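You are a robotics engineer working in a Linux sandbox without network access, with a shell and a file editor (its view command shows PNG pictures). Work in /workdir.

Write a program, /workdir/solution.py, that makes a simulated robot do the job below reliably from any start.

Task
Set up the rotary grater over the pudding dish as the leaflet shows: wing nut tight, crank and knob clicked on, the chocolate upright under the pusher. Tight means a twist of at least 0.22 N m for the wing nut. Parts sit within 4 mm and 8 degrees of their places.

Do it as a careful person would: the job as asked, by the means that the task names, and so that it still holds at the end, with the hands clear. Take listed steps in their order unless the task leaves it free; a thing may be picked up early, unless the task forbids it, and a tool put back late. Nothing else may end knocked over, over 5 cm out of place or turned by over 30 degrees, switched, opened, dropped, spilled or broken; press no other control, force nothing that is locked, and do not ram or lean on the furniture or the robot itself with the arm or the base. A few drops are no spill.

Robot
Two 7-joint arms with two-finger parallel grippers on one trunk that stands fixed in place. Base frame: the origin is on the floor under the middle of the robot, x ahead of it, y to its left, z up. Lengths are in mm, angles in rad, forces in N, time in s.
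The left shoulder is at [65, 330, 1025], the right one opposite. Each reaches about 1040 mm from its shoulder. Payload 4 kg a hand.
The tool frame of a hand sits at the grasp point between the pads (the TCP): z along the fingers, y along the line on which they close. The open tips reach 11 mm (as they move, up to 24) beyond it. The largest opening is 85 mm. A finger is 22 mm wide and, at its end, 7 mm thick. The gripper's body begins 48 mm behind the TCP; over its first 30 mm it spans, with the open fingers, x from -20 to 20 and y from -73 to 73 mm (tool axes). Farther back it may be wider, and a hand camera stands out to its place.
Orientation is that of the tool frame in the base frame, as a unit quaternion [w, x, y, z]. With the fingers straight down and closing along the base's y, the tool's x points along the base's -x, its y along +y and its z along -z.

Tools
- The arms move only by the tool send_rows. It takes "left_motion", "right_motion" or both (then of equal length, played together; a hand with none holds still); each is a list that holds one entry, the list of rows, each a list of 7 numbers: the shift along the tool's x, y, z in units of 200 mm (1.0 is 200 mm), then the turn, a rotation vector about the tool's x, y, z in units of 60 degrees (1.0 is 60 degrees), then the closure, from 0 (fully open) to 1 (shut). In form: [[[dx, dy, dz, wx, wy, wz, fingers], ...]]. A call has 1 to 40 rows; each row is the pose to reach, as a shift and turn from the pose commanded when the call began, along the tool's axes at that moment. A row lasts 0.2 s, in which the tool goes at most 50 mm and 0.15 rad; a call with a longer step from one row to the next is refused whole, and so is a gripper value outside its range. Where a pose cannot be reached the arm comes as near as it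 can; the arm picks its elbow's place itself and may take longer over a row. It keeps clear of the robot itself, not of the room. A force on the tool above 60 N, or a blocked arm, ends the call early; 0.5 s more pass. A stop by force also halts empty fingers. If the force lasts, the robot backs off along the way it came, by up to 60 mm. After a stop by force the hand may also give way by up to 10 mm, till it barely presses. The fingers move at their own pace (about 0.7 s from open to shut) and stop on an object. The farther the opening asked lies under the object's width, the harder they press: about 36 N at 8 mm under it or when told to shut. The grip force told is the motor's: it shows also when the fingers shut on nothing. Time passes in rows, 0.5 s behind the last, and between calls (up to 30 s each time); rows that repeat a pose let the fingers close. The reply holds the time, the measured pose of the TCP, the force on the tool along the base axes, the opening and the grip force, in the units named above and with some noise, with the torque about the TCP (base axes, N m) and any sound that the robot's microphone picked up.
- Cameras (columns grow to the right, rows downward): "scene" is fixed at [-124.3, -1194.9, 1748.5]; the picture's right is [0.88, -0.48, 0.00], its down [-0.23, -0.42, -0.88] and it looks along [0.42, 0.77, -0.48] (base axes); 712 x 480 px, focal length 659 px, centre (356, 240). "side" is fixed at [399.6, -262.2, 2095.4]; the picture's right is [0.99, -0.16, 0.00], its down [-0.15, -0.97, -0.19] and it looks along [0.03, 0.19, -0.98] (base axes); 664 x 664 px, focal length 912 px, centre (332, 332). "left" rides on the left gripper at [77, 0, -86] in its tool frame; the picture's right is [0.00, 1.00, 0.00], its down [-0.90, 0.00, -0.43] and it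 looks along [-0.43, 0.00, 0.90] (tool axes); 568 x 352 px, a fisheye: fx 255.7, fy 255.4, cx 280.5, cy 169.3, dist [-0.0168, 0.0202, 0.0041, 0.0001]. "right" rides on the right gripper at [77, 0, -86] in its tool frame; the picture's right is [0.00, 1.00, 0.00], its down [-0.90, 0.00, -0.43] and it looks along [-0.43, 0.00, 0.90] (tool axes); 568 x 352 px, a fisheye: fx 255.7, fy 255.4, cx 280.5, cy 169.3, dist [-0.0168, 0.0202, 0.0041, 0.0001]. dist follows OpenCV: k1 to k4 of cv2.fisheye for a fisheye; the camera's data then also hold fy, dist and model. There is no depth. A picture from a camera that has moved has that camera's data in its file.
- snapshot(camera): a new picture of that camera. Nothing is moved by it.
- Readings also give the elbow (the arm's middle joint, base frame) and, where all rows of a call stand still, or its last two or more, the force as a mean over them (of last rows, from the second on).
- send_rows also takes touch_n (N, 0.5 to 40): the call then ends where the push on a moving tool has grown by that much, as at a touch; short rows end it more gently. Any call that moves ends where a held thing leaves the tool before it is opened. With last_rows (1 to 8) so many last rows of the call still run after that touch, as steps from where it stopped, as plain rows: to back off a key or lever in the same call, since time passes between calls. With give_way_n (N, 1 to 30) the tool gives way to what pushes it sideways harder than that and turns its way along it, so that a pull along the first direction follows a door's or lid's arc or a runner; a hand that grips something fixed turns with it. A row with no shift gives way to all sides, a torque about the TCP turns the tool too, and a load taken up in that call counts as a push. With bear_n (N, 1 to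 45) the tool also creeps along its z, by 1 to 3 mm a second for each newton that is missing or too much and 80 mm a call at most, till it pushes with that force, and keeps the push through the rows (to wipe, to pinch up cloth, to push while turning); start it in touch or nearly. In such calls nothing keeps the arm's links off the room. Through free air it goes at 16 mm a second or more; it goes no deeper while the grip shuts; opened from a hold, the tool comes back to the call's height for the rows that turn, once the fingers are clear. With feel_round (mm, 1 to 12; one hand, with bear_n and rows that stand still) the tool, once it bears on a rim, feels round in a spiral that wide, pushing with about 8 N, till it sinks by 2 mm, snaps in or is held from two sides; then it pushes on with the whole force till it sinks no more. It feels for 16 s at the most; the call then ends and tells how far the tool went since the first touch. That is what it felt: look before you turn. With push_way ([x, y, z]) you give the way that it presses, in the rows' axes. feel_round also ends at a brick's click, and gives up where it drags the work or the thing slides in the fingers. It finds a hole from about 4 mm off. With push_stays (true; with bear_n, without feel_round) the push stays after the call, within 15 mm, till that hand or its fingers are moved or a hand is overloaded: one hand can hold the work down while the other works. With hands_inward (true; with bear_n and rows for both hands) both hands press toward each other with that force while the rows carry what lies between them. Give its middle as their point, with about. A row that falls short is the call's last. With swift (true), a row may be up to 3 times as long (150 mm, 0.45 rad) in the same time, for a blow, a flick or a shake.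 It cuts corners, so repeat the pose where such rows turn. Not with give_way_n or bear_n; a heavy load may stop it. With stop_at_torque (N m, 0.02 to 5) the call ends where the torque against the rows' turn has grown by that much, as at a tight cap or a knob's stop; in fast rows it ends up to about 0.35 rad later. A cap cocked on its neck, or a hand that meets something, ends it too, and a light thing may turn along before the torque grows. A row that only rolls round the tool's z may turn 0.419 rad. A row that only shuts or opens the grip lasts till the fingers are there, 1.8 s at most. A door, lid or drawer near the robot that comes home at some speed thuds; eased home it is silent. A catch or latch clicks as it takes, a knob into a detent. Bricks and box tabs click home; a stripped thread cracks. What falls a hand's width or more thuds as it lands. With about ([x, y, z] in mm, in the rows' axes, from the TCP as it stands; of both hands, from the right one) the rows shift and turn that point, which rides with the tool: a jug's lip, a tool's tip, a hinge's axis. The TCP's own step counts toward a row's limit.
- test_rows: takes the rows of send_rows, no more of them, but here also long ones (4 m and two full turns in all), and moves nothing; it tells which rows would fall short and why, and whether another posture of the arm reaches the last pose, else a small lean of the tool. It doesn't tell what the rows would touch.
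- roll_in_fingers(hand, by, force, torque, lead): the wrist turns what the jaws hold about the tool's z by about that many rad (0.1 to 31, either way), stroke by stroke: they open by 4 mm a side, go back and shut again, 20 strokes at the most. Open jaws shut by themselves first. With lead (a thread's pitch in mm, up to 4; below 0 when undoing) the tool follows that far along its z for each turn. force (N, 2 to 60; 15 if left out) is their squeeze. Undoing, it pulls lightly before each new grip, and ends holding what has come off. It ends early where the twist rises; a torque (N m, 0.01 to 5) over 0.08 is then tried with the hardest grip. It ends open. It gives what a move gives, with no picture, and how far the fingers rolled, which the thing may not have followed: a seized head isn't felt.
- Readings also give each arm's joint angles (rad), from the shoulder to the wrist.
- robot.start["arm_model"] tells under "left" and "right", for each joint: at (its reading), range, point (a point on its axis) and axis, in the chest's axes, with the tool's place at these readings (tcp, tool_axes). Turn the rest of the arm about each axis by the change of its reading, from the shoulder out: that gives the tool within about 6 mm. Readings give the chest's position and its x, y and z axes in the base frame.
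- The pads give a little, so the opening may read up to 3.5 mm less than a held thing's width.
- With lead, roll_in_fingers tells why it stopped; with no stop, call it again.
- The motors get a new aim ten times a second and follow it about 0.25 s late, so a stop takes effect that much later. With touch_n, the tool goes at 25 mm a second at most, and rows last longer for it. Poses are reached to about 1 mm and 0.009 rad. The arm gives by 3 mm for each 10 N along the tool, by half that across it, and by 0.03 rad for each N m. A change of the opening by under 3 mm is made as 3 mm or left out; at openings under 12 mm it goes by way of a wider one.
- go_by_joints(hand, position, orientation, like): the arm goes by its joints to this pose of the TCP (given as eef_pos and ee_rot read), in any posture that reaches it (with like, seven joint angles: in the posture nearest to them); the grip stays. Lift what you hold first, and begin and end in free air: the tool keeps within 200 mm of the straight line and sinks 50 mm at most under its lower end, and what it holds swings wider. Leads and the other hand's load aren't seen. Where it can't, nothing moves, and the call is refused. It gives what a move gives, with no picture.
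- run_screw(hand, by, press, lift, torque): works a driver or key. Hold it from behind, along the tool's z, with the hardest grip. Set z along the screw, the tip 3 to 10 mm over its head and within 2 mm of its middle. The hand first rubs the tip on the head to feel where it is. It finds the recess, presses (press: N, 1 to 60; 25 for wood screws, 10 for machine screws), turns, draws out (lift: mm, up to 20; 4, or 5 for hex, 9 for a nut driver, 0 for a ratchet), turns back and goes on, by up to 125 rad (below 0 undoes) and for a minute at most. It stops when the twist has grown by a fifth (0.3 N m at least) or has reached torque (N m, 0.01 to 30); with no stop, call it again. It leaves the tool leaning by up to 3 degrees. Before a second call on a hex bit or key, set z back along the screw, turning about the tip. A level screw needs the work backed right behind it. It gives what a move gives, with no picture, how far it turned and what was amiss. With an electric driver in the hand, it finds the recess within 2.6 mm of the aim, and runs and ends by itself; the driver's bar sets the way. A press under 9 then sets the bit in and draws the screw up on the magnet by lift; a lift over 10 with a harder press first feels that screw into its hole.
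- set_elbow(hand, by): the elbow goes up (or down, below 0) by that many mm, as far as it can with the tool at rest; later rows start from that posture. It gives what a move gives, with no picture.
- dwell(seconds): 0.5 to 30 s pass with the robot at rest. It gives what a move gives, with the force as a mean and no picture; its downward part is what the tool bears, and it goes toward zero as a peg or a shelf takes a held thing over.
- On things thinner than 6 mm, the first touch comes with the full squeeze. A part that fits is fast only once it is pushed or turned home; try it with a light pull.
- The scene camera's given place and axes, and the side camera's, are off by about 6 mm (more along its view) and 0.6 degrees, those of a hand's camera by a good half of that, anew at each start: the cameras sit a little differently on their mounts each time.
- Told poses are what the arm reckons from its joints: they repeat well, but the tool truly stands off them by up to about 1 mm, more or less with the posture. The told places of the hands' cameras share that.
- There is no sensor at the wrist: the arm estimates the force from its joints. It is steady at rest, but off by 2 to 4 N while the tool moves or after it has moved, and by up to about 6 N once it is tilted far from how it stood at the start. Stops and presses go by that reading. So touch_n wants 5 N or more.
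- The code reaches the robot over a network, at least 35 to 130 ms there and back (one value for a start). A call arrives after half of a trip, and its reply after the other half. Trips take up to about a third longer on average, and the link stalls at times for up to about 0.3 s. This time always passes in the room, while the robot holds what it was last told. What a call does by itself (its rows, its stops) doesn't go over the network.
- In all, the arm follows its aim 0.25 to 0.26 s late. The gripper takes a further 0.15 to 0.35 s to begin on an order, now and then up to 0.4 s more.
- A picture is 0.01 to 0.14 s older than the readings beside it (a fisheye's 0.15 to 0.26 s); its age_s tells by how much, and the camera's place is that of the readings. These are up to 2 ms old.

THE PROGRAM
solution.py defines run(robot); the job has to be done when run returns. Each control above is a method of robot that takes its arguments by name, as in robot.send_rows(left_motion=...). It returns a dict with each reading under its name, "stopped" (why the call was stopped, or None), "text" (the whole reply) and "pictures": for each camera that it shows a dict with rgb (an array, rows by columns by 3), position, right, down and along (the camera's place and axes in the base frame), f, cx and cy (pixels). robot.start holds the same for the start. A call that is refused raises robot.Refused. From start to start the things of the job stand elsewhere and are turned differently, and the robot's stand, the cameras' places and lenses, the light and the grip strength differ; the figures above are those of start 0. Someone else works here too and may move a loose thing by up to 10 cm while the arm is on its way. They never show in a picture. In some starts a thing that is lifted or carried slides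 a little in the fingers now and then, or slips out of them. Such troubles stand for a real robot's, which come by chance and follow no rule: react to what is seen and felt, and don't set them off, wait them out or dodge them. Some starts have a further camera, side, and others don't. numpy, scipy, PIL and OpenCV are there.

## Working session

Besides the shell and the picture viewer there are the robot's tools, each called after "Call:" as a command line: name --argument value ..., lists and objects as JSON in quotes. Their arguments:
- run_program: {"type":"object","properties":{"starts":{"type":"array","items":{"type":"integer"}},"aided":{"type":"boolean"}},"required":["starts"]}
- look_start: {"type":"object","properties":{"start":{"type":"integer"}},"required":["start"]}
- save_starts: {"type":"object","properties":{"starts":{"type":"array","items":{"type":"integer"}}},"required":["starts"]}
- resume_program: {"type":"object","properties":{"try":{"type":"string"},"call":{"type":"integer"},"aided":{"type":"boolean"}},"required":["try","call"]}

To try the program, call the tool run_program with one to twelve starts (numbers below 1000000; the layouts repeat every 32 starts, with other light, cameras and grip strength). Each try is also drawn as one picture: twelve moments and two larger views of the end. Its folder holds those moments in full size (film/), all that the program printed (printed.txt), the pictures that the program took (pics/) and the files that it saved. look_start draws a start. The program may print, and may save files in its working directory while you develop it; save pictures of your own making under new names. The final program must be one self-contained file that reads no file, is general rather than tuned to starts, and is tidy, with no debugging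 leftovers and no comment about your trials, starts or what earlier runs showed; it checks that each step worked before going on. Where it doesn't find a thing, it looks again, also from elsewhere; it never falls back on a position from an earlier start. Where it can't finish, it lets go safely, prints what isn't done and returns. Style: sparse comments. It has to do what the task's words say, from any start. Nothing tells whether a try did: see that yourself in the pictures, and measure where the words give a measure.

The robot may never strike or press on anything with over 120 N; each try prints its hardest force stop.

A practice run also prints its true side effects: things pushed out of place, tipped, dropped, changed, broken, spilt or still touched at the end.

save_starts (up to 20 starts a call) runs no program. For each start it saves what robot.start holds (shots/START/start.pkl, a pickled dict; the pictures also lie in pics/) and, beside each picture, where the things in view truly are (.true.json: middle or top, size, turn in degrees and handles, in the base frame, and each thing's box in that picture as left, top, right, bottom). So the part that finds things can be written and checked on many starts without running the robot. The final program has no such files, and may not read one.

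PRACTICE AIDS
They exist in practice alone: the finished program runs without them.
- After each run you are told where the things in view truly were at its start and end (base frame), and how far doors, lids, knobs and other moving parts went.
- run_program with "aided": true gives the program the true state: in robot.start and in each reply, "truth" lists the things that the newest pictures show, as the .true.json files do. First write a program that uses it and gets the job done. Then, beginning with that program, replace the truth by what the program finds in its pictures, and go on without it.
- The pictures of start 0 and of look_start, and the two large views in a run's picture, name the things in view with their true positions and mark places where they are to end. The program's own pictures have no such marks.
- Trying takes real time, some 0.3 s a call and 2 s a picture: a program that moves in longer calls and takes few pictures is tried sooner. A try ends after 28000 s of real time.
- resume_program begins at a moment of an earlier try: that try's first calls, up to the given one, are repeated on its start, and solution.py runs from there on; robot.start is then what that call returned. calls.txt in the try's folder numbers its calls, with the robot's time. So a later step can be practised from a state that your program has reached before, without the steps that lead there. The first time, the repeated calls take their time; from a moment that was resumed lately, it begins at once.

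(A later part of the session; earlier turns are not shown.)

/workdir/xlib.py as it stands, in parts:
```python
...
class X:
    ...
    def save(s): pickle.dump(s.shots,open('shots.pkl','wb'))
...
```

Call:
run_program --starts '[142,149,150,151,152,153,154,155,156,157,158,159]'

```text
start 142: the program ran to its end; ended at 1098 s after 583 calls; force stops 0; side effects: none; picture: runs/063_start142/film.png
truly, at the start (base frame, mm): grater base middle [528.0, 22.0, 927.0], turned -90.0 degrees; grater housing middle [518.0, 180.0, 965.0], turned 114.0 degrees; thick washer middle [629.0, -105.0, 904.0], turned 132.0 degrees; pudding dish middle [635.0, 205.0, 918.0], turned -85.0 degrees; grater drum middle [676.0, 92.0, 929.0], turned -107.0 degrees; grater hopper middle [467.0, -145.0, 920.0], turned 152.0 degrees; chocolate chunk middle [692.0, 8.0, 915.0], turned -20.0 degrees; grater pusher middle [693.0, -196.0, 928.0], turned 49.0 degrees; wing nut middle [431.0, -32.0, 909.0], turned -163.0 degrees; grater crank middle [553.0, -143.0, 915.0], turned 52.0 degrees; crank knob middle [627.0, -28.0, 912.0], turned -75.0 degrees; small burner cap middle [619.0, -402.0, 931.0], turned -90.0 degrees; front left knob middle [493.0, -474.0, 921.0], turned to 0.0 degrees (shut 0.0, open 160.0); small burner crown middle [619.0, -402.0, 923.0], turned -90.0 degrees; pan support middle [619.0, -402.0, 931.0], turned -90.0 degrees; oven mode dial middle [385.0, -379.0, 808.0], turned to 0.0 degrees (shut 0.0, open 270.0)
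truly, at the end (base frame, mm): grater base middle [519.0, -6.0, 927.0], turned -93.0 degrees; grater housing middle [511.0, -39.0, 983.0], turned -92.0 degrees; thick washer middle [476.0, -35.0, 929.0], turned -15.0 degrees; pudding dish middle [537.0, 30.0, 927.0], turned 110.0 degrees; grater drum middle [533.0, -38.0, 1007.0], turned -3.0 degrees; grater hopper middle [533.0, -37.0, 1057.0], turned 87.0 degrees; chocolate chunk middle [535.0, -37.0, 1045.0], turned -5.0 degrees; grater pusher middle [532.0, -37.0, 1088.0], turned 87.0 degrees; wing nut middle [476.0, -34.0, 942.0], turned 154.0 degrees; grater crank middle [531.0, -86.0, 984.0], turned -156.0 degrees; crank knob middle [531.0, -98.0, 956.0], turned 177.0 degrees; fridge door middle [361.0, 581.0, 1262.0], turned to 0.0 degrees (shut 0.0, open 112.0); oven mode dial middle [385.0, -379.0, 808.0], turned to 0.0 degrees (shut 0.0, open 270.0); front left knob middle [493.0, -474.0, 921.0], turned to 0.0 degrees (shut 0.0, open 160.0)
truly, parts that move: front left knob turns from 0 (shut) to 160 (open) degrees: 0 at the start, 0 to 0 on the way, 0 at the end; oven mode dial turns from 0 (shut) to 270 (open) degrees: 0 at the start, 0 to 0 on the way, 0 at the end; back left knob turns from 0 (shut) to 160 (open) degrees: 0 at the start, 0 to 0 on the way, 0 at the end; fridge door turns from 0 (shut) to 112 (open) degrees: 0 at the start, 0 to 0 on the way, 0 at the end; top left drawer unit drawer slides from 0 (shut) to 470 (open) mm: 0 at the start, 0 to 0 on the way, 0 at the end; second left drawer unit drawer slides from 0 (shut) to 470 (open) mm: 0 at the start, 0 to 0 on the way, 0 at the end
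trying again: the base has been moved
the grater is set up

start 149: the program ran to its end; ended at 1163 s after 587 calls; force stops 0; side effects: none; picture: runs/063_start149/film.png
truly, at the start (base frame, mm): grater base middle [475.0, 1.0, 927.0], turned -100.0 degrees; grater housing middle [506.0, 171.0, 965.0], turned -111.0 degrees; thick washer middle [570.0, -137.0, 904.0], turned -120.0 degrees; pudding dish middle [657.0, 196.0, 918.0], turned -7.0 degrees; grater drum middle [654.0, 90.0, 929.0], turned -104.0 degrees; grater hopper middle [623.0, -203.0, 920.0], turned -41.0 degrees; chocolate chunk middle [484.0, -152.0, 915.0], turned -36.0 degrees; grater pusher middle [424.0, -153.0, 928.0], turned 160.0 degrees; wing nut middle [413.0, 209.0, 909.0], turned -174.0 degrees; grater crank middle [663.0, -92.0, 915.0], turned 94.0 degrees; crank knob middle [589.0, -67.0, 912.0], turned -137.0 degrees; drum rest middle [654.0, 93.0, 906.0], turned -96.0 degrees; small burner cap middle [569.0, -402.0, 931.0], turned -90.0 degrees; small burner crown middle [569.0, -402.0, 923.0], turned -90.0 degrees; pan support middle [569.0, -402.0, 931.0], turned -90.0 degrees; front left knob middle [443.0, -474.0, 921.0], turned to 0.0 degrees (shut 0.0, open 160.0)
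truly, at the end (base frame, mm): grater base middle [474.0, 0.0, 927.0], turned -100.0 degrees; grater housing middle [462.0, -30.0, 983.0], turned -100.0 degrees; thick washer middle [428.0, -22.0, 929.0], turned -164.0 degrees; pudding dish middle [496.0, 34.0, 927.0], turned -151.0 degrees; grater drum middle [484.0, -32.0, 1007.0], turned -11.0 degrees; grater hopper middle [484.0, -31.0, 1057.0], turned -100.0 degrees; chocolate chunk middle [482.0, -31.0, 1045.0], turned -99.0 degrees; grater pusher middle [483.0, -30.0, 1088.0], turned -100.0 degrees; wing nut middle [427.0, -22.0, 942.0], turned 31.0 degrees; grater crank middle [478.0, -79.0, 984.0], turned -14.0 degrees; crank knob middle [478.0, -92.0, 957.0], turned 169.0 degrees; fridge door middle [311.0, 581.0, 1262.0], turned to 0.0 degrees (shut 0.0, open 112.0); oven mode dial middle [335.0, -379.0, 808.0], turned to 0.0 degrees (shut 0.0, open 270.0); front left knob middle [443.0, -474.0, 921.0], turned to 0.0 degrees (shut 0.0, open 160.0); back left knob middle [443.0, -527.0, 921.0], turned to 0.0 degrees (shut 0.0, open 160.0)
truly, parts that move: front left knob turns from 0 (shut) to 160 (open) degrees: 0 at the start, 0 to 0 on the way, 0 at the end; oven mode dial turns from 0 (shut) to 270 (open) degrees: 0 at the start, 0 to 0 on the way, 0 at the end; back left knob turns from 0 (shut) to 160 (open) degrees: 0 at the start, 0 to 0 on the way, 0 at the end; top left drawer unit drawer slides from 0 (shut) to 470 (open) mm: 0 at the start, 0 to 0 on the way, 0 at the end; fridge door turns from 0 (shut) to 112 (open) degrees: 0 at the start, 0 to 0 on the way, 0 at the end; second left drawer unit drawer slides from 0 (shut) to 470 (open) mm: 0 at the start, 0 to 0 on the way, 0 at the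 end
the grater is set up

start 150: the program ran to its end; ended at 1091 s after 565 calls; force stops 0; side effects: none; picture: runs/063_start150/film.png
truly, at the start (base frame, mm): grater base middle [488.0, 19.0, 927.0], turned -89.0 degrees; grater housing middle [463.0, 200.0, 965.0], turned -90.0 degrees; thick washer middle [389.0, -94.0, 904.0], turned -84.0 degrees; pudding dish middle [569.0, 195.0, 918.0], turned 27.0 degrees; grater drum middle [625.0, 72.0, 929.0], turned -83.0 degrees; grater hopper middle [556.0, -154.0, 920.0], turned 92.0 degrees; chocolate chunk middle [630.0, -87.0, 915.0], turned -61.0 degrees; grater pusher middle [630.0, -206.0, 928.0], turned -102.0 degrees; wing nut middle [369.0, 180.0, 909.0], turned 80.0 degrees; grater crank middle [425.0, -160.0, 915.0], turned -140.0 degrees; crank knob middle [503.0, -214.0, 912.0], turned 104.0 degrees; drum rest middle [624.0, 75.0, 906.0], turned -75.0 degrees; small burner cap middle [569.0, -402.0, 931.0], turned -90.0 degrees; fridge door middle [311.0, 581.0, 1262.0], turned to 0.0 degrees (shut 0.0, open 112.0); small burner crown middle [569.0, -402.0, 923.0], turned -90.0 degrees; pan support middle [569.0, -402.0, 931.0], turned -90.0 degrees
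truly, at the end (base frame, mm): grater base middle [487.0, 18.0, 927.0], turned -90.0 degrees; grater housing middle [481.0, -14.0, 983.0], turned -90.0 degrees; thick washer middle [446.0, -12.0, 929.0], turned -101.0 degrees; pudding dish middle [502.0, 56.0, 927.0], turned -84.0 degrees; grater drum middle [503.0, -12.0, 1007.0], turned -75.0 degrees; grater hopper middle [503.0, -11.0, 1057.0], turned 90.0 degrees; chocolate chunk middle [502.0, -11.0, 1045.0], turned -90.0 degrees; grater pusher middle [502.0, -10.0, 1088.0], turned -90.0 degrees; wing nut middle [445.0, -12.0, 942.0], turned -14.0 degrees; grater crank middle [504.0, -60.0, 983.0], turned -14.0 degrees; crank knob middle [505.0, -72.0, 956.0], turned 177.0 degrees; fridge door middle [311.0, 581.0, 1262.0], turned to 0.0 degrees (shut 0.0, open 112.0); oven mode dial middle [335.0, -379.0, 808.0], turned to 0.0 degrees (shut 0.0, open 270.0); front left knob middle [443.0, -474.0, 921.0], turned to 0.0 degrees (shut 0.0, open 160.0); back left knob middle [443.0, -527.0, 921.0], turned to 0.0 degrees (shut 0.0, open 160.0)
truly, parts that move: fridge door turns from 0 (shut) to 112 (open) degrees: 0 at the start, 0 to 0 on the way, 0 at the end; oven mode dial turns from 0 (shut) to 270 (open) degrees: 0 at the start, 0 to 0 on the way, 0 at the end; front left knob turns from 0 (shut) to 160 (open) degrees: 0 at the start, 0 to 0 on the way, 0 at the end; back left knob turns from 0 (shut) to 160 (open) degrees: 0 at the start, 0 to 0 on the way, 0 at the end; top left drawer unit drawer slides from 0 (shut) to 470 (open) mm: 0 at the start, 0 to 0 on the way, 0 at the end; second left drawer unit drawer slides from 0 (shut) to 470 (open) mm: 0 at the start, 0 to 0 on the way, 0 at the end
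the grater is set up

start 151: the program ran to its end; ended at 1137 s after 594 calls; force stops 0; side effects: none; picture: runs/063_start151/film.png
truly, at the start (base frame, mm): grater base middle [508.0, 0.0, 927.0], turned 96.0 degrees; grater housing middle [435.0, 185.0, 965.0], turned -140.0 degrees; thick washer middle [409.0, -72.0, 904.0], turned 84.0 degrees; pudding dish middle [550.0, 188.0, 918.0], turned 4.0 degrees; grater drum middle [645.0, 112.0, 929.0], turned -96.0 degrees; grater hopper middle [666.0, 11.0, 920.0], turned -126.0 degrees; chocolate chunk middle [387.0, -145.0, 915.0], turned -50.0 degrees; grater pusher middle [661.0, -212.0, 928.0], turned 54.0 degrees; wing nut middle [643.0, -90.0, 909.0], turned 75.0 degrees; grater crank middle [573.0, -185.0, 915.0], turned -102.0 degrees; crank knob middle [449.0, -135.0, 912.0], turned 8.0 degrees; drum rest middle [645.0, 115.0, 906.0], turned -88.0 degrees; top left drawer unit drawer middle [578.0, 8.0, 780.0], slid to 0.0 (shut 0.0, open 470.0); grater leaflet middle [816.0, 18.0, 1033.0], turned -90.0 degrees; front left knob middle [443.0, -474.0, 921.0], turned to 0.0 degrees (shut 0.0, open 160.0); small burner cap middle [569.0, -402.0, 931.0], turned -90.0 degrees
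truly, at the end (base frame, mm): grater base middle [521.0, 2.0, 927.0], turned -91.0 degrees; grater housing middle [514.0, -30.0, 983.0], turned -91.0 degrees; thick washer middle [478.0, -27.0, 929.0], turned 104.0 degrees; pudding dish middle [538.0, 39.0, 927.0], turned -122.0 degrees; grater drum middle [536.0, -29.0, 1007.0], turned -2.0 degrees; grater hopper middle [536.0, -28.0, 1057.0], turned -91.0 degrees; chocolate chunk middle [535.0, -26.0, 1045.0], turned -3.0 degrees; grater pusher middle [535.0, -27.0, 1088.0], turned 88.0 degrees; wing nut middle [479.0, -27.0, 942.0], turned -21.0 degrees; grater crank middle [536.0, -76.0, 984.0], turned -10.0 degrees; crank knob middle [537.0, -89.0, 956.0], turned 177.0 degrees; fridge door middle [311.0, 581.0, 1262.0], turned to 0.0 degrees (shut 0.0, open 112.0); oven mode dial middle [335.0, -379.0, 808.0], turned to 0.0 degrees (shut 0.0, open 270.0); front left knob middle [443.0, -474.0, 921.0], turned to 0.0 degrees (shut 0.0, open 160.0); back left knob middle [443.0, -527.0, 921.0], turned to 0.0 degrees (shut 0.0, open 160.0)
truly, parts that move: top left drawer unit drawer slides from 0 (shut) to 470 (open) mm: 0 at the start, 0 to 0 on the way, 0 at the end; front left knob turns from 0 (shut) to 160 (open) degrees: 0 at the start, 0 to 0 on the way, 0 at the end; oven mode dial turns from 0 (shut) to 270 (open) degrees: 0 at the start, 0 to 0 on the way, 0 at the end; back left knob turns from 0 (shut) to 160 (open) degrees: 0 at the start, 0 to 0 on the way, 0 at the end; fridge door turns from 0 (shut) to 112 (open) degrees: 0 at the start, 0 to 0 on the way, 0 at the end; second left drawer unit drawer slides from 0 (shut) to 470 (open) mm: 0 at the start, 0 to 0 on the way, 0 at the end
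trying again: the dish can't be seen where expected
the grater is set up

start 152: the program ran to its end; ended at 1067 s after 570 calls; force stops 0; side effects: none; picture: runs/063_start152/film.png
truly, at the start (base frame, mm): grater base middle [549.0, 68.0, 927.0], turned -90.0 degrees; grater housing middle [512.0, 248.0, 965.0], turned -83.0 degrees; thick washer middle [437.0, 171.0, 904.0], turned 41.0 degrees; pudding dish middle [695.0, 262.0, 918.0], turned 21.0 degrees; grater drum middle [719.0, 146.0, 929.0], turned -101.0 degrees; grater hopper middle [719.0, -72.0, 920.0], turned 1.0 degrees; chocolate chunk middle [612.0, -165.0, 915.0], turned -15.0 degrees; grater pusher middle [674.0, 37.0, 928.0], turned 38.0 degrees; wing nut middle [608.0, -105.0, 909.0], turned 0.0 degrees; grater crank middle [494.0, -71.0, 915.0], turned -18.0 degrees; crank knob middle [600.0, 198.0, 912.0], turned -73.0 degrees; oven mode dial middle [385.0, -329.0, 808.0], turned to 0.0 degrees (shut 0.0, open 270.0); small burner cap middle [619.0, -352.0, 931.0], turned -90.0 degrees; front left knob middle [493.0, -424.0, 921.0], turned to 0.0 degrees (shut 0.0, open 160.0); small burner crown middle [619.0, -352.0, 923.0], turned -90.0 degrees; pan support middle [619.0, -352.0, 931.0], turned -90.0 degrees
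truly, at the end (base frame, mm): grater base middle [548.0, 68.0, 927.0], turned -90.0 degrees; grater housing middle [541.0, 35.0, 983.0], turned -89.0 degrees; thick washer middle [505.0, 38.0, 929.0], turned 10.0 degrees; pudding dish middle [563.0, 105.0, 927.0], turned -120.0 degrees; grater drum middle [563.0, 37.0, 1007.0], turned -89.0 degrees; grater hopper middle [563.0, 38.0, 1057.0], turned 90.0 degrees; chocolate chunk middle [564.0, 39.0, 1045.0], turned -5.0 degrees; grater pusher middle [564.0, 38.0, 1088.0], turned 90.0 degrees; wing nut middle [506.0, 38.0, 942.0], turned -4.0 degrees; grater crank middle [564.0, -10.0, 983.0], turned -16.0 degrees; crank knob middle [565.0, -22.0, 956.0], turned 3.0 degrees; fridge door middle [361.0, 631.0, 1262.0], turned to 0.0 degrees (shut 0.0, open 112.0); oven mode dial middle [385.0, -329.0, 808.0], turned to 0.0 degrees (shut 0.0, open 270.0); front left knob middle [493.0, -424.0, 921.0], turned to 0.0 degrees (shut 0.0, open 160.0); back left knob middle [493.0, -477.0, 921.0], turned to 0.0 degrees (shut 0.0, open 160.0)
truly, parts that move: oven mode dial turns from 0 (shut) to 270 (open) degrees: 0 at the start, 0 to 0 on the way, 0 at the end; front left knob turns from 0 (shut) to 160 (open) degrees: 0 at the start, 0 to 0 on the way, 0 at the end; back left knob turns from 0 (shut) to 160 (open) degrees: 0 at the start, 0 to 0 on the way, 0 at the end; top left drawer unit drawer slides from 0 (shut) to 470 (open) mm: 0 at the start, 0 to 0 on the way, 0 at the end; fridge door turns from 0 (shut) to 112 (open) degrees: 0 at the start, 0 to 0 on the way, 0 at the end; second left drawer unit drawer slides from 0 (shut) to 470 (open) mm: 0 at the start, 0 to 0 on the way, 0 at the end
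the grater is set up

start 153: the program ran to its end; ended at 1032 s after 555 calls; force stops 0; side effects: none; picture: runs/063_start153/film.png
truly, at the start (base frame, mm): grater base middle [560.0, 69.0, 927.0], turned -92.0 degrees; grater housing middle [568.0, 261.0, 965.0], turned 98.0 degrees; thick washer middle [440.0, 172.0, 904.0], turned 46.0 degrees; pudding dish middle [692.0, 246.0, 918.0], turned -93.0 degrees; grater drum middle [695.0, 110.0, 929.0], turned -110.0 degrees; grater hopper middle [444.0, -24.0, 920.0], turned 12.0 degrees; chocolate chunk middle [593.0, -107.0, 915.0], turned -36.0 degrees; grater pusher middle [528.0, -103.0, 928.0], turned -104.0 degrees; wing nut middle [425.0, 223.0, 909.0], turned -128.0 degrees; grater crank middle [672.0, -124.0, 915.0], turned -22.0 degrees; crank knob middle [451.0, 82.0, 912.0], turned 1.0 degrees; fridge door middle [361.0, 631.0, 1262.0], turned to 0.0 degrees (shut 0.0, open 112.0); front left knob middle [493.0, -424.0, 921.0], turned to 0.0 degrees (shut 0.0, open 160.0); small burner cap middle [619.0, -352.0, 931.0], turned -90.0 degrees
truly, at the end (base frame, mm): grater base middle [559.0, 68.0, 927.0], turned -92.0 degrees; grater housing middle [551.0, 37.0, 983.0], turned -92.0 degrees; thick washer middle [516.0, 40.0, 929.0], turned 23.0 degrees; pudding dish middle [576.0, 105.0, 927.0], turned 143.0 degrees; grater drum middle [573.0, 37.0, 1007.0], turned 178.0 degrees; grater hopper middle [574.0, 38.0, 1057.0], turned 88.0 degrees; chocolate chunk middle [573.0, 39.0, 1044.0], turned -2.0 degrees; grater pusher middle [574.0, 39.0, 1087.0], turned -92.0 degrees; wing nut middle [516.0, 40.0, 942.0], turned 158.0 degrees; grater crank middle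 [572.0, -10.0, 983.0], turned -5.0 degrees; crank knob middle [572.0, -22.0, 956.0], turned 178.0 degrees; fridge door middle [361.0, 631.0, 1262.0], turned to 0.0 degrees (shut 0.0, open 112.0); oven mode dial middle [385.0, -329.0, 808.0], turned to 0.0 degrees (shut 0.0, open 270.0); front left knob middle [493.0, -424.0, 921.0], turned to 0.0 degrees (shut 0.0, open 160.0); back left knob middle [493.0, -477.0, 921.0], turned to 0.0 degrees (shut 0.0, open 160.0)
truly, parts that move: fridge door turns from 0 (shut) to 112 (open) degrees: 0 at the start, 0 to 0 on the way, 0 at the end; front left knob turns from 0 (shut) to 160 (open) degrees: 0 at the start, 0 to 0 on the way, 0 at the end; oven mode dial turns from 0 (shut) to 270 (open) degrees: 0 at the start, 0 to 0 on the way, 0 at the end; back left knob turns from 0 (shut) to 160 (open) degrees: 0 at the start, 0 to 0 on the way, 0 at the end; top left drawer unit drawer slides from 0 (shut) to 470 (open) mm: 0 at the start, 0 to 0 on the way, 0 at the end; second left drawer unit drawer slides from 0 (shut) to 470 (open) mm: 0 at the start, 0 to 0 on the way, 0 at the end
the grater is set up

start 154: the program ran to its end; ended at 1019 s after 532 calls; force stops 0; side effects: none; picture: runs/063_start154/film.png
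truly, at the start (base frame, mm): grater base middle [473.0, 69.0, 927.0], turned -4.0 degrees; grater housing middle [481.0, 236.0, 965.0], turned -121.0 degrees; thick washer middle [380.0, -110.0, 904.0], turned 118.0 degrees; pudding dish middle [659.0, 254.0, 918.0], turned 155.0 degrees; grater drum middle [660.0, 93.0, 929.0], turned -124.0 degrees; grater hopper middle [661.0, -19.0, 920.0], turned -113.0 degrees; chocolate chunk middle [567.0, -39.0, 915.0], turned 96.0 degrees; grater pusher middle [651.0, -148.0, 928.0], turned -18.0 degrees; wing nut middle [574.0, 207.0, 909.0], turned -165.0 degrees; grater crank middle [436.0, -164.0, 915.0], turned -171.0 degrees; crank knob middle [586.0, -103.0, 912.0], turned 5.0 degrees; small burner cap middle [569.0, -352.0, 931.0], turned -90.0 degrees; small burner crown middle [569.0, -352.0, 923.0], turned -90.0 degrees; pan support middle [569.0, -352.0, 931.0], turned -90.0 degrees; front left knob middle [443.0, -424.0, 921.0], turned to 0.0 degrees (shut 0.0, open 160.0); back left knob middle [443.0, -477.0, 921.0], turned to 0.0 degrees (shut 0.0, open 160.0)
truly, at the end (base frame, mm): grater base middle [472.0, 66.0, 927.0], turned -82.0 degrees; grater housing middle [470.0, 33.0, 983.0], turned -83.0 degrees; thick washer middle [435.0, 31.0, 929.0], turned 105.0 degrees; pudding dish middle [482.0, 105.0, 927.0], turned 29.0 degrees; grater drum middle [492.0, 38.0, 1007.0], turned -64.0 degrees; grater hopper middle [492.0, 39.0, 1057.0], turned -82.0 degrees; chocolate chunk middle [493.0, 40.0, 1045.0], turned 97.0 degrees; grater pusher middle [493.0, 40.0, 1088.0], turned -82.0 degrees; wing nut middle [434.0, 31.0, 942.0], turned 173.0 degrees; grater crank middle [499.0, -9.0, 984.0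], turned 0.0 degrees; crank knob middle [502.0, -21.0, 956.0], turned -176.0 degrees; fridge door middle [311.0, 631.0, 1262.0], turned to 0.0 degrees (shut 0.0, open 112.0); oven mode dial middle [335.0, -329.0, 808.0], turned to 0.0 degrees (shut 0.0, open 270.0); front left knob middle [443.0, -424.0, 921.0], turned to 0.0 degrees (shut 0.0, open 160.0); back left knob middle [443.0, -477.0, 921.0], turned to 0.0 degrees (shut 0.0, open 160.0)
truly, parts that move: front left knob turns from 0 (shut) to 160 (open) degrees: 0 at the start, 0 to 0 on the way, 0 at the end; back left knob turns from 0 (shut) to 160 (open) degrees: 0 at the start, 0 to 0 on the way, 0 at the end; oven mode dial turns from 0 (shut) to 270 (open) degrees: 0 at the start, 0 to 0 on the way, 0 at the end; top left drawer unit drawer slides from 0 (shut) to 470 (open) mm: 0 at the start, 0 to 0 on the way, 0 at the end; fridge door turns from 0 (shut) to 112 (open) degrees: 0 at the start, 0 to 0 on the way, 0 at the end; second left drawer unit drawer slides from 0 (shut) to 470 (open) mm: 0 at the start, 0 to 0 on the way, 0 at the end
the grater is set up

start 155: the program ran to its end; ended at 1469 s after 776 calls; force stops 0; side effects: none; picture: runs/063_start155/film.png
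truly, at the start (base frame, mm): grater base middle [549.0, 18.0, 927.0], turned -90.0 degrees; grater housing middle [486.0, 220.0, 965.0], turned 110.0 degrees; thick washer middle [422.0, 51.0, 904.0], turned 99.0 degrees; pudding dish middle [646.0, 215.0, 918.0], turned 154.0 degrees; grater drum middle [705.0, 92.0, 929.0], turned -82.0 degrees; grater hopper middle [670.0, -47.0, 920.0], turned -153.0 degrees; chocolate chunk middle [475.0, -136.0, 915.0], turned -172.0 degrees; grater pusher middle [446.0, -21.0, 928.0], turned 166.0 degrees; wing nut middle [494.0, 141.0, 909.0], turned 6.0 degrees; grater crank middle [643.0, -216.0, 915.0], turned -163.0 degrees; crank knob middle [580.0, -113.0, 912.0], turned 121.0 degrees; fridge door middle [361.0, 581.0, 1262.0], turned to 0.0 degrees (shut 0.0, open 112.0)
truly, at the end (base frame, mm): grater base middle [549.0, 17.0, 927.0], turned -90.0 degrees; grater housing middle [543.0, -16.0, 983.0], turned -90.0 degrees; thick washer middle [507.0, -14.0, 929.0], turned -64.0 degrees; pudding dish middle [564.0, 56.0, 927.0], turned 26.0 degrees; grater drum middle [565.0, -14.0, 1007.0], turned -10.0 degrees; grater hopper middle [566.0, -14.0, 1057.0], turned -90.0 degrees; chocolate chunk middle [567.0, -13.0, 1045.0], turned 179.0 degrees; grater pusher middle [567.0, -13.0, 1088.0], turned 90.0 degrees; wing nut middle [507.0, -13.0, 942.0], turned -27.0 degrees; grater crank middle [565.0, -62.0, 983.0], turned -167.0 degrees; crank knob middle [565.0, -74.0, 956.0], turned 180.0 degrees; fridge door middle [361.0, 581.0, 1262.0], turned to 0.0 degrees (shut 0.0, open 112.0); oven mode dial middle [385.0, -379.0, 808.0], turned to 0.0 degrees (shut 0.0, open 270.0); front left knob middle [493.0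, -474.0, 921.0], turned to 0.0 degrees (shut 0.0, open 160.0)
truly, parts that move: fridge door turns from 0 (shut) to 112 (open) degrees: 0 at the start, 0 to 0 on the way, 0 at the end; oven mode dial turns from 0 (shut) to 270 (open) degrees: 0 at the start, 0 to 0 on the way, 0 at the end; front left knob turns from 0 (shut) to 160 (open) degrees: 0 at the start, 0 to 0 on the way, 0 at the end; top left drawer unit drawer slides from 0 (shut) to 470 (open) mm: 0 at the start, 0 to 0 on the way, 0 at the end; back left knob turns from 0 (shut) to 160 (open) degrees: 0 at the start, 0 to 0 on the way, 0 at the end; second left drawer unit drawer slides from 0 (shut) to 470 (open) mm: 0 at the start, 0 to 0 on the way, 0 at the end
trying again: the crank has slipped out of the fingers
trying again: the crank has slipped out of the fingers
the grater is set up

start 156: the program ran to its end; ended at 1323 s after 666 calls; force stops 0; side effects: none; picture: runs/063_start156/film.png
truly, at the start (base frame, mm): grater base middle [561.0, 77.0, 927.0], turned -86.0 degrees; grater housing middle [496.0, 238.0, 965.0], turned 115.0 degrees; thick washer middle [704.0, -37.0, 904.0], turned 29.0 degrees; pudding dish middle [663.0, 259.0, 918.0], turned 172.0 degrees; grater drum middle [697.0, 154.0, 929.0], turned -106.0 degrees; grater hopper middle [579.0, -90.0, 920.0], turned 74.0 degrees; chocolate chunk middle [595.0, -167.0, 915.0], turned -31.0 degrees; grater pusher middle [672.0, 41.0, 928.0], turned -100.0 degrees; wing nut middle [591.0, 244.0, 909.0], turned -177.0 degrees; grater crank middle [465.0, -119.0, 915.0], turned -156.0 degrees; crank knob middle [449.0, 3.0, 912.0], turned 102.0 degrees; fridge door middle [361.0,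 631.0, 1262.0], turned to 0.0 degrees (shut 0.0, open 112.0); drum rest middle [697.0, 157.0, 906.0], turned -98.0 degrees; oven mode dial middle [385.0, -329.0, 808.0], turned to 0.0 degrees (shut 0.0, open 270.0); front left knob middle [493.0, -424.0, 921.0], turned to 0.0 degrees (shut 0.0, open 160.0); small burner cap middle [619.0, -352.0, 931.0], turned -90.0 degrees
truly, at the end (base frame, mm): grater base middle [561.0, 76.0, 927.0], turned -86.0 degrees; grater housing middle [558.0, 43.0, 983.0], turned -86.0 degrees; thick washer middle [522.0, 43.0, 929.0], turned -20.0 degrees; pudding dish middle [574.0, 115.0, 927.0], turned -31.0 degrees; grater drum middle [580.0, 46.0, 1007.0], turned -89.0 degrees; grater hopper middle [580.0, 47.0, 1057.0], turned 94.0 degrees; chocolate chunk middle [581.0, 48.0, 1045.0], turned 5.0 degrees; grater pusher middle [581.0, 47.0, 1088.0], turned -86.0 degrees; wing nut middle [521.0, 43.0, 942.0], turned 179.0 degrees; grater crank middle [583.0, -1.0, 983.0], turned -94.0 degrees; crank knob middle [584.0, -14.0, 956.0], turned -177.0 degrees; fridge door middle [361.0, 631.0, 1262.0], turned to 0.0 degrees (shut 0.0, open 112.0); oven mode dial middle [385.0, -329.0, 808.0], turned to 0.0 degrees (shut 0.0, open 270.0); front left knob middle [493.0, -424.0, 921.0], turned to 0.0 degrees (shut 0.0, open 160.0); back left knob middle [493.0, -477.0, 921.0], turned to 0.0 degrees (shut 0.0, open 160.0)
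truly, parts that move: fridge door turns from 0 (shut) to 112 (open) degrees: 0 at the start, 0 to 0 on the way, 0 at the end; oven mode dial turns from 0 (shut) to 270 (open) degrees: 0 at the start, 0 to 0 on the way, 0 at the end; front left knob turns from 0 (shut) to 160 (open) degrees: 0 at the start, 0 to 0 on the way, 0 at the end; back left knob turns from 0 (shut) to 160 (open) degrees: 0 at the start, 0 to 0 on the way, 0 at the end; top left drawer unit drawer slides from 0 (shut) to 470 (open) mm: 0 at the start, 0 to 0 on the way, 0 at the end; second left drawer unit drawer slides from 0 (shut) to 470 (open) mm: 0 at the start, 0 to 0 on the way, 0 at the end
trying again: the dish has slipped out of the fingers
trying again: the crank has slipped out of the fingers
the grater is set up

start 157: the program ran to its end; ended at 1213 s after 628 calls; force stops 0; side effects: none; picture: runs/063_start157/film.png
truly, at the start (base frame, mm): grater base middle [476.0, -101.0, 927.0], turned -75.0 degrees; grater housing middle [400.0, 78.0, 965.0], turned -15.0 degrees; thick washer middle [519.0, 104.0, 904.0], turned 51.0 degrees; pudding dish middle [629.0, 111.0, 918.0], turned -87.0 degrees; grater drum middle [624.0, -38.0, 929.0], turned -127.0 degrees; grater hopper middle [618.0, -276.0, 920.0], turned 116.0 degrees; chocolate chunk middle [529.0, 42.0, 915.0], turned 142.0 degrees; grater pusher middle [695.0, -328.0, 928.0], turned 38.0 degrees; wing nut middle [478.0, -266.0, 909.0], turned -42.0 degrees; grater crank middle [555.0, -323.0, 915.0], turned 99.0 degrees; crank knob middle [610.0, -131.0, 912.0], turned -61.0 degrees; fridge door middle [311.0, 481.0, 1262.0], turned to 0.0 degrees (shut 0.0, open 112.0)
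truly, at the end (base frame, mm): grater base middle [475.0, -101.0, 927.0], turned -75.0 degrees; grater housing middle [476.0, -134.0, 983.0], turned -75.0 degrees; thick washer middle [441.0, -140.0, 929.0], turned -23.0 degrees; pudding dish middle [481.0, -61.0, 927.0], turned 171.0 degrees; grater drum middle [497.0, -127.0, 1007.0], turned -165.0 degrees; grater hopper middle [497.0, -126.0, 1057.0], turned 104.0 degrees; chocolate chunk middle [497.0, -125.0, 1044.0], turned 104.0 degrees; grater pusher middle [497.0, -126.0, 1087.0], turned 104.0 degrees; wing nut middle [442.0, -141.0, 942.0], turned -141.0 degrees; grater crank middle [510.0, -172.0, 983.0], turned 13.0 degrees; crank knob middle [514.0, -184.0, 956.0], turned 15.0 degrees; fridge door middle [311.0, 481.0, 1262.0], turned to 0.0 degrees (shut 0.0, open 112.0); oven mode dial middle [335.0, -479.0, 808.0], turned to 0.0 degrees (shut 0.0, open 270.0)
truly, parts that move: fridge door turns from 0 (shut) to 112 (open) degrees: 0 at the start, 0 to 0 on the way, 0 at the end; oven mode dial turns from 0 (shut) to 270 (open) degrees: 0 at the start, 0 to 0 on the way, 0 at the end; top left drawer unit drawer slides from 0 (shut) to 470 (open) mm: 0 at the start, 0 to 0 on the way, 0 at the end; front left knob turns from 0 (shut) to 160 (open) degrees: 0 at the start, 0 to 0 on the way, 0 at the end; second left drawer unit drawer slides from 0 (shut) to 470 (open) mm: 0 at the start, 0 to 0 on the way, 0 at the end; back left knob turns from 0 (shut) to 160 (open) degrees: 0 at the start, 0 to 0 on the way, 0 at the end
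trying again: the housing doesn't go in
the grater is set up

start 158: the program ran to its end; ended at 935 s after 517 calls; force stops 0; side effects: none; picture: runs/063_start158/film.png
truly, at the start (base frame, mm): grater base middle [498.0, 86.0, 927.0], turned -91.0 degrees; grater housing middle [536.0, 287.0, 965.0], turned -95.0 degrees; thick washer middle [401.0, 234.0, 904.0], turned 134.0 degrees; pudding dish middle [637.0, 300.0, 918.0], turned 101.0 degrees; grater drum middle [656.0, 202.0, 929.0], turned -97.0 degrees; grater hopper middle [647.0, 57.0, 920.0], turned 120.0 degrees; chocolate chunk middle [673.0, -47.0, 915.0], turned -8.0 degrees; grater pusher middle [450.0, -64.0, 928.0], turned 101.0 degrees; wing nut middle [381.0, 59.0, 909.0], turned -81.0 degrees; grater crank middle [610.0, -76.0, 915.0], turned 93.0 degrees; crank knob middle [433.0, 336.0, 912.0], turned 142.0 degrees; small burner cap middle [569.0, -302.0, 931.0], turned -90.0 degrees; small burner crown middle [569.0, -302.0, 923.0], turned -90.0 degrees; pan support middle [569.0, -302.0, 931.0], turned -90.0 degrees; front left knob middle [443.0, -374.0, 921.0], turned to 0.0 degrees (shut 0.0, open 160.0); drum rest middle [656.0, 205.0, 906.0], turned -89.0 degrees
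truly, at the end (base frame, mm): grater base middle [496.0, 86.0, 927.0], turned -91.0 degrees; grater housing middle [490.0, 54.0, 983.0], turned -91.0 degrees; thick washer middle [454.0, 56.0, 929.0], turned 55.0 degrees; pudding dish middle [512.0, 123.0, 927.0], turned -130.0 degrees; grater drum middle [512.0, 55.0, 1007.0], turned -179.0 degrees; grater hopper middle [512.0, 56.0, 1057.0], turned 90.0 degrees; grater pusher middle [511.0, 57.0, 1088.0], turned 89.0 degrees; wing nut middle [454.0, 56.0, 942.0], turned -139.0 degrees; grater crank middle [511.0, 8.0, 984.0], turned -168.0 degrees; crank knob middle [510.0, -5.0, 956.0], turned 179.0 degrees; front left knob middle [443.0, -374.0, 921.0], turned to 0.0 degrees (shut 0.0, open 160.0); oven mode dial middle [335.0, -279.0, 808.0], turned to 0.0 degrees (shut 0.0, open 270.0); back left knob middle [443.0, -427.0, 921.0], turned to 0.0 degrees (shut 0.0, open 160.0); fridge door middle [311.0, 681.0, 1262.0], turned to 0.0 degrees (shut 0.0, open 112.0)
truly, parts that move: front left knob turns from 0 (shut) to 160 (open) degrees: 0 at the start, 0 to 0 on the way, 0 at the end; back left knob turns from 0 (shut) to 160 (open) degrees: 0 at the start, 0 to 0 on the way, 0 at the end; oven mode dial turns from 0 (shut) to 270 (open) degrees: 0 at the start, 0 to 0 on the way, 0 at the end; fridge door turns from 0 (shut) to 112 (open) degrees: 0 at the start, 0 to 0 on the way, 0 at the end; top left drawer unit drawer slides from 0 (shut) to 470 (open) mm: 0 at the start, 0 to 0 on the way, 0 at the end; second left drawer unit drawer slides from 0 (shut) to 470 (open) mm: 0 at the start, 0 to 0 on the way, 0 at the end
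the grater is set up

start 159: the program ran to its end; ended at 1089 s after 577 calls; force stops 0; side effects: none; picture: runs/063_start159/film.png
truly, at the start (base frame, mm): grater base middle [536.0, 108.0, 927.0], turned 85.0 degrees; grater housing middle [475.0, 253.0, 965.0], turned -86.0 degrees; thick washer middle [506.0, -97.0, 904.0], turned -149.0 degrees; pudding dish middle [644.0, 250.0, 918.0], turned 86.0 degrees; grater drum middle [658.0, 107.0, 929.0], turned -91.0 degrees; grater hopper middle [461.0, -42.0, 920.0], turned -86.0 degrees; chocolate chunk middle [424.0, 103.0, 915.0], turned 71.0 degrees; grater pusher middle [664.0, -7.0, 928.0], turned 158.0 degrees; wing nut middle [559.0, -45.0, 909.0], turned 6.0 degrees; grater crank middle [590.0, -132.0, 915.0], turned 75.0 degrees; crank knob middle [417.0, -108.0, 912.0], turned 164.0 degrees; front left knob middle [443.0, -424.0, 921.0], turned to 0.0 degrees (shut 0.0, open 160.0); small burner cap middle [569.0, -352.0, 931.0], turned -90.0 degrees; small burner crown middle [569.0, -352.0, 923.0], turned -90.0 degrees; pan support middle [569.0, -352.0, 931.0], turned -90.0 degrees; drum rest middle [658.0, 110.0, 906.0], turned -83.0 degrees
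truly, at the end (base frame, mm): grater base middle [514.0, 96.0, 927.0], turned -83.0 degrees; grater housing middle [511.0, 64.0, 983.0], turned -83.0 degrees; thick washer middle [477.0, 62.0, 929.0], turned 84.0 degrees; pudding dish middle [525.0, 135.0, 927.0], turned -26.0 degrees; grater drum middle [533.0, 68.0, 1007.0], turned 6.0 degrees; grater hopper middle [532.0, 69.0, 1057.0], turned -83.0 degrees; chocolate chunk middle [530.0, 69.0, 1044.0], turned 97.0 degrees; grater pusher middle [531.0, 69.0, 1087.0], turned 97.0 degrees; wing nut middle [476.0, 62.0, 942.0], turned -22.0 degrees; grater crank middle [539.0, 21.0, 984.0], turned 2.0 degrees; crank knob middle [540.0, 9.0, 956.0], turned -174.0 degrees; fridge door middle [311.0, 631.0, 1262.0], turned to 0.0 degrees (shut 0.0, open 112.0); oven mode dial middle [335.0, -329.0, 808.0], turned to 0.0 degrees (shut 0.0, open 270.0); front left knob middle [443.0, -424.0, 921.0], turned to 0.0 degrees (shut 0.0, open 160.0); back left knob middle [443.0, -477.0, 921.0], turned to 0.0 degrees (shut 0.0, open 160.0)
truly, parts that move: front left knob turns from 0 (shut) to 160 (open) degrees: 0 at the start, 0 to 0 on the way, 0 at the end; oven mode dial turns from 0 (shut) to 270 (open) degrees: 0 at the start, 0 to 0 on the way, 0 at the end; back left knob turns from 0 (shut) to 160 (open) degrees: 0 at the start, 0 to 0 on the way, 0 at the end; top left drawer unit drawer slides from 0 (shut) to 470 (open) mm: 0 at the start, 0 to 0 on the way, 0 at the end; fridge door turns from 0 (shut) to 112 (open) degrees: 0 at the start, 0 to 0 on the way, 0 at the end; second left drawer unit drawer slides from 0 (shut) to 470 (open) mm: 0 at the start, 0 to 0 on the way, 0 at the end
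the grater is set up
```

```bash
cd /workdir; cmp solution.py final_063.py && cmp solution.py runs/063_start158/solution.py && echo "final = run"; grep -n "open(\|pickle\|import " solution.py | head -14; ./py - <<'EOF'
from PIL import Image, ImageDraw
import glob
fs=sorted(glob.glob('runs/063_start158/pics/*_[lr]*.png'))[-16:]
fs=[fs[i] for i in (0,1,2,3,5,8,12,13,15)]
W,H=568,352; im=Image.new('RGB',(3*W,3*H))
for i,f in enumerate(fs):
    p=Image.open(f).convert('RGB').point(lambda v:int(255*(v/255)**0.6)); ImageDraw.Draw(p).text((60,5),f[-14:],fill='yellow'); im.paste(p,(i%3*W,i//3*H))
im.save('m158.png')
EOF
```

```text
final = run
1:from collections import Counter, defaultdict, namedtuple
2:from contextlib import suppress
3:from functools import cache, cached_property
4:from itertools import islice, product
6:import cv2
7:import numpy as np
8:from scipy.spatial import ConvexHull, cKDTree
9:from scipy.spatial.distance import cdist
10:from scipy.spatial.transform import Rotation
```

View /workdir/m158.png

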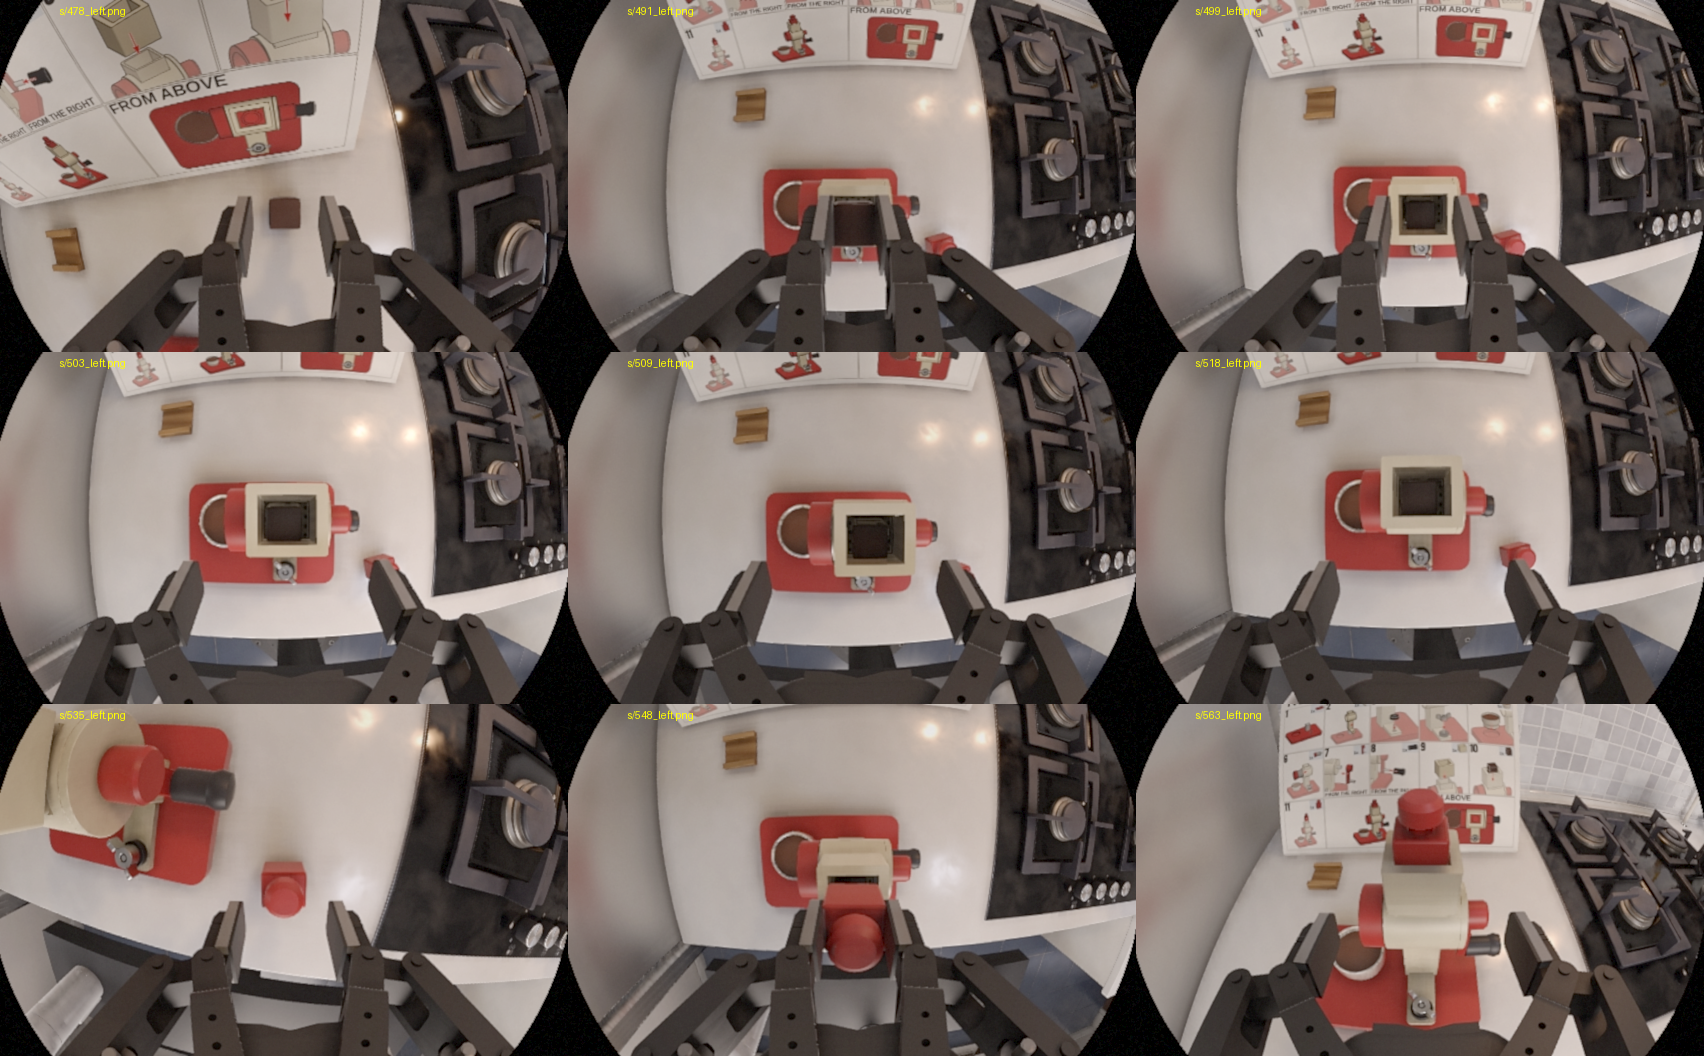

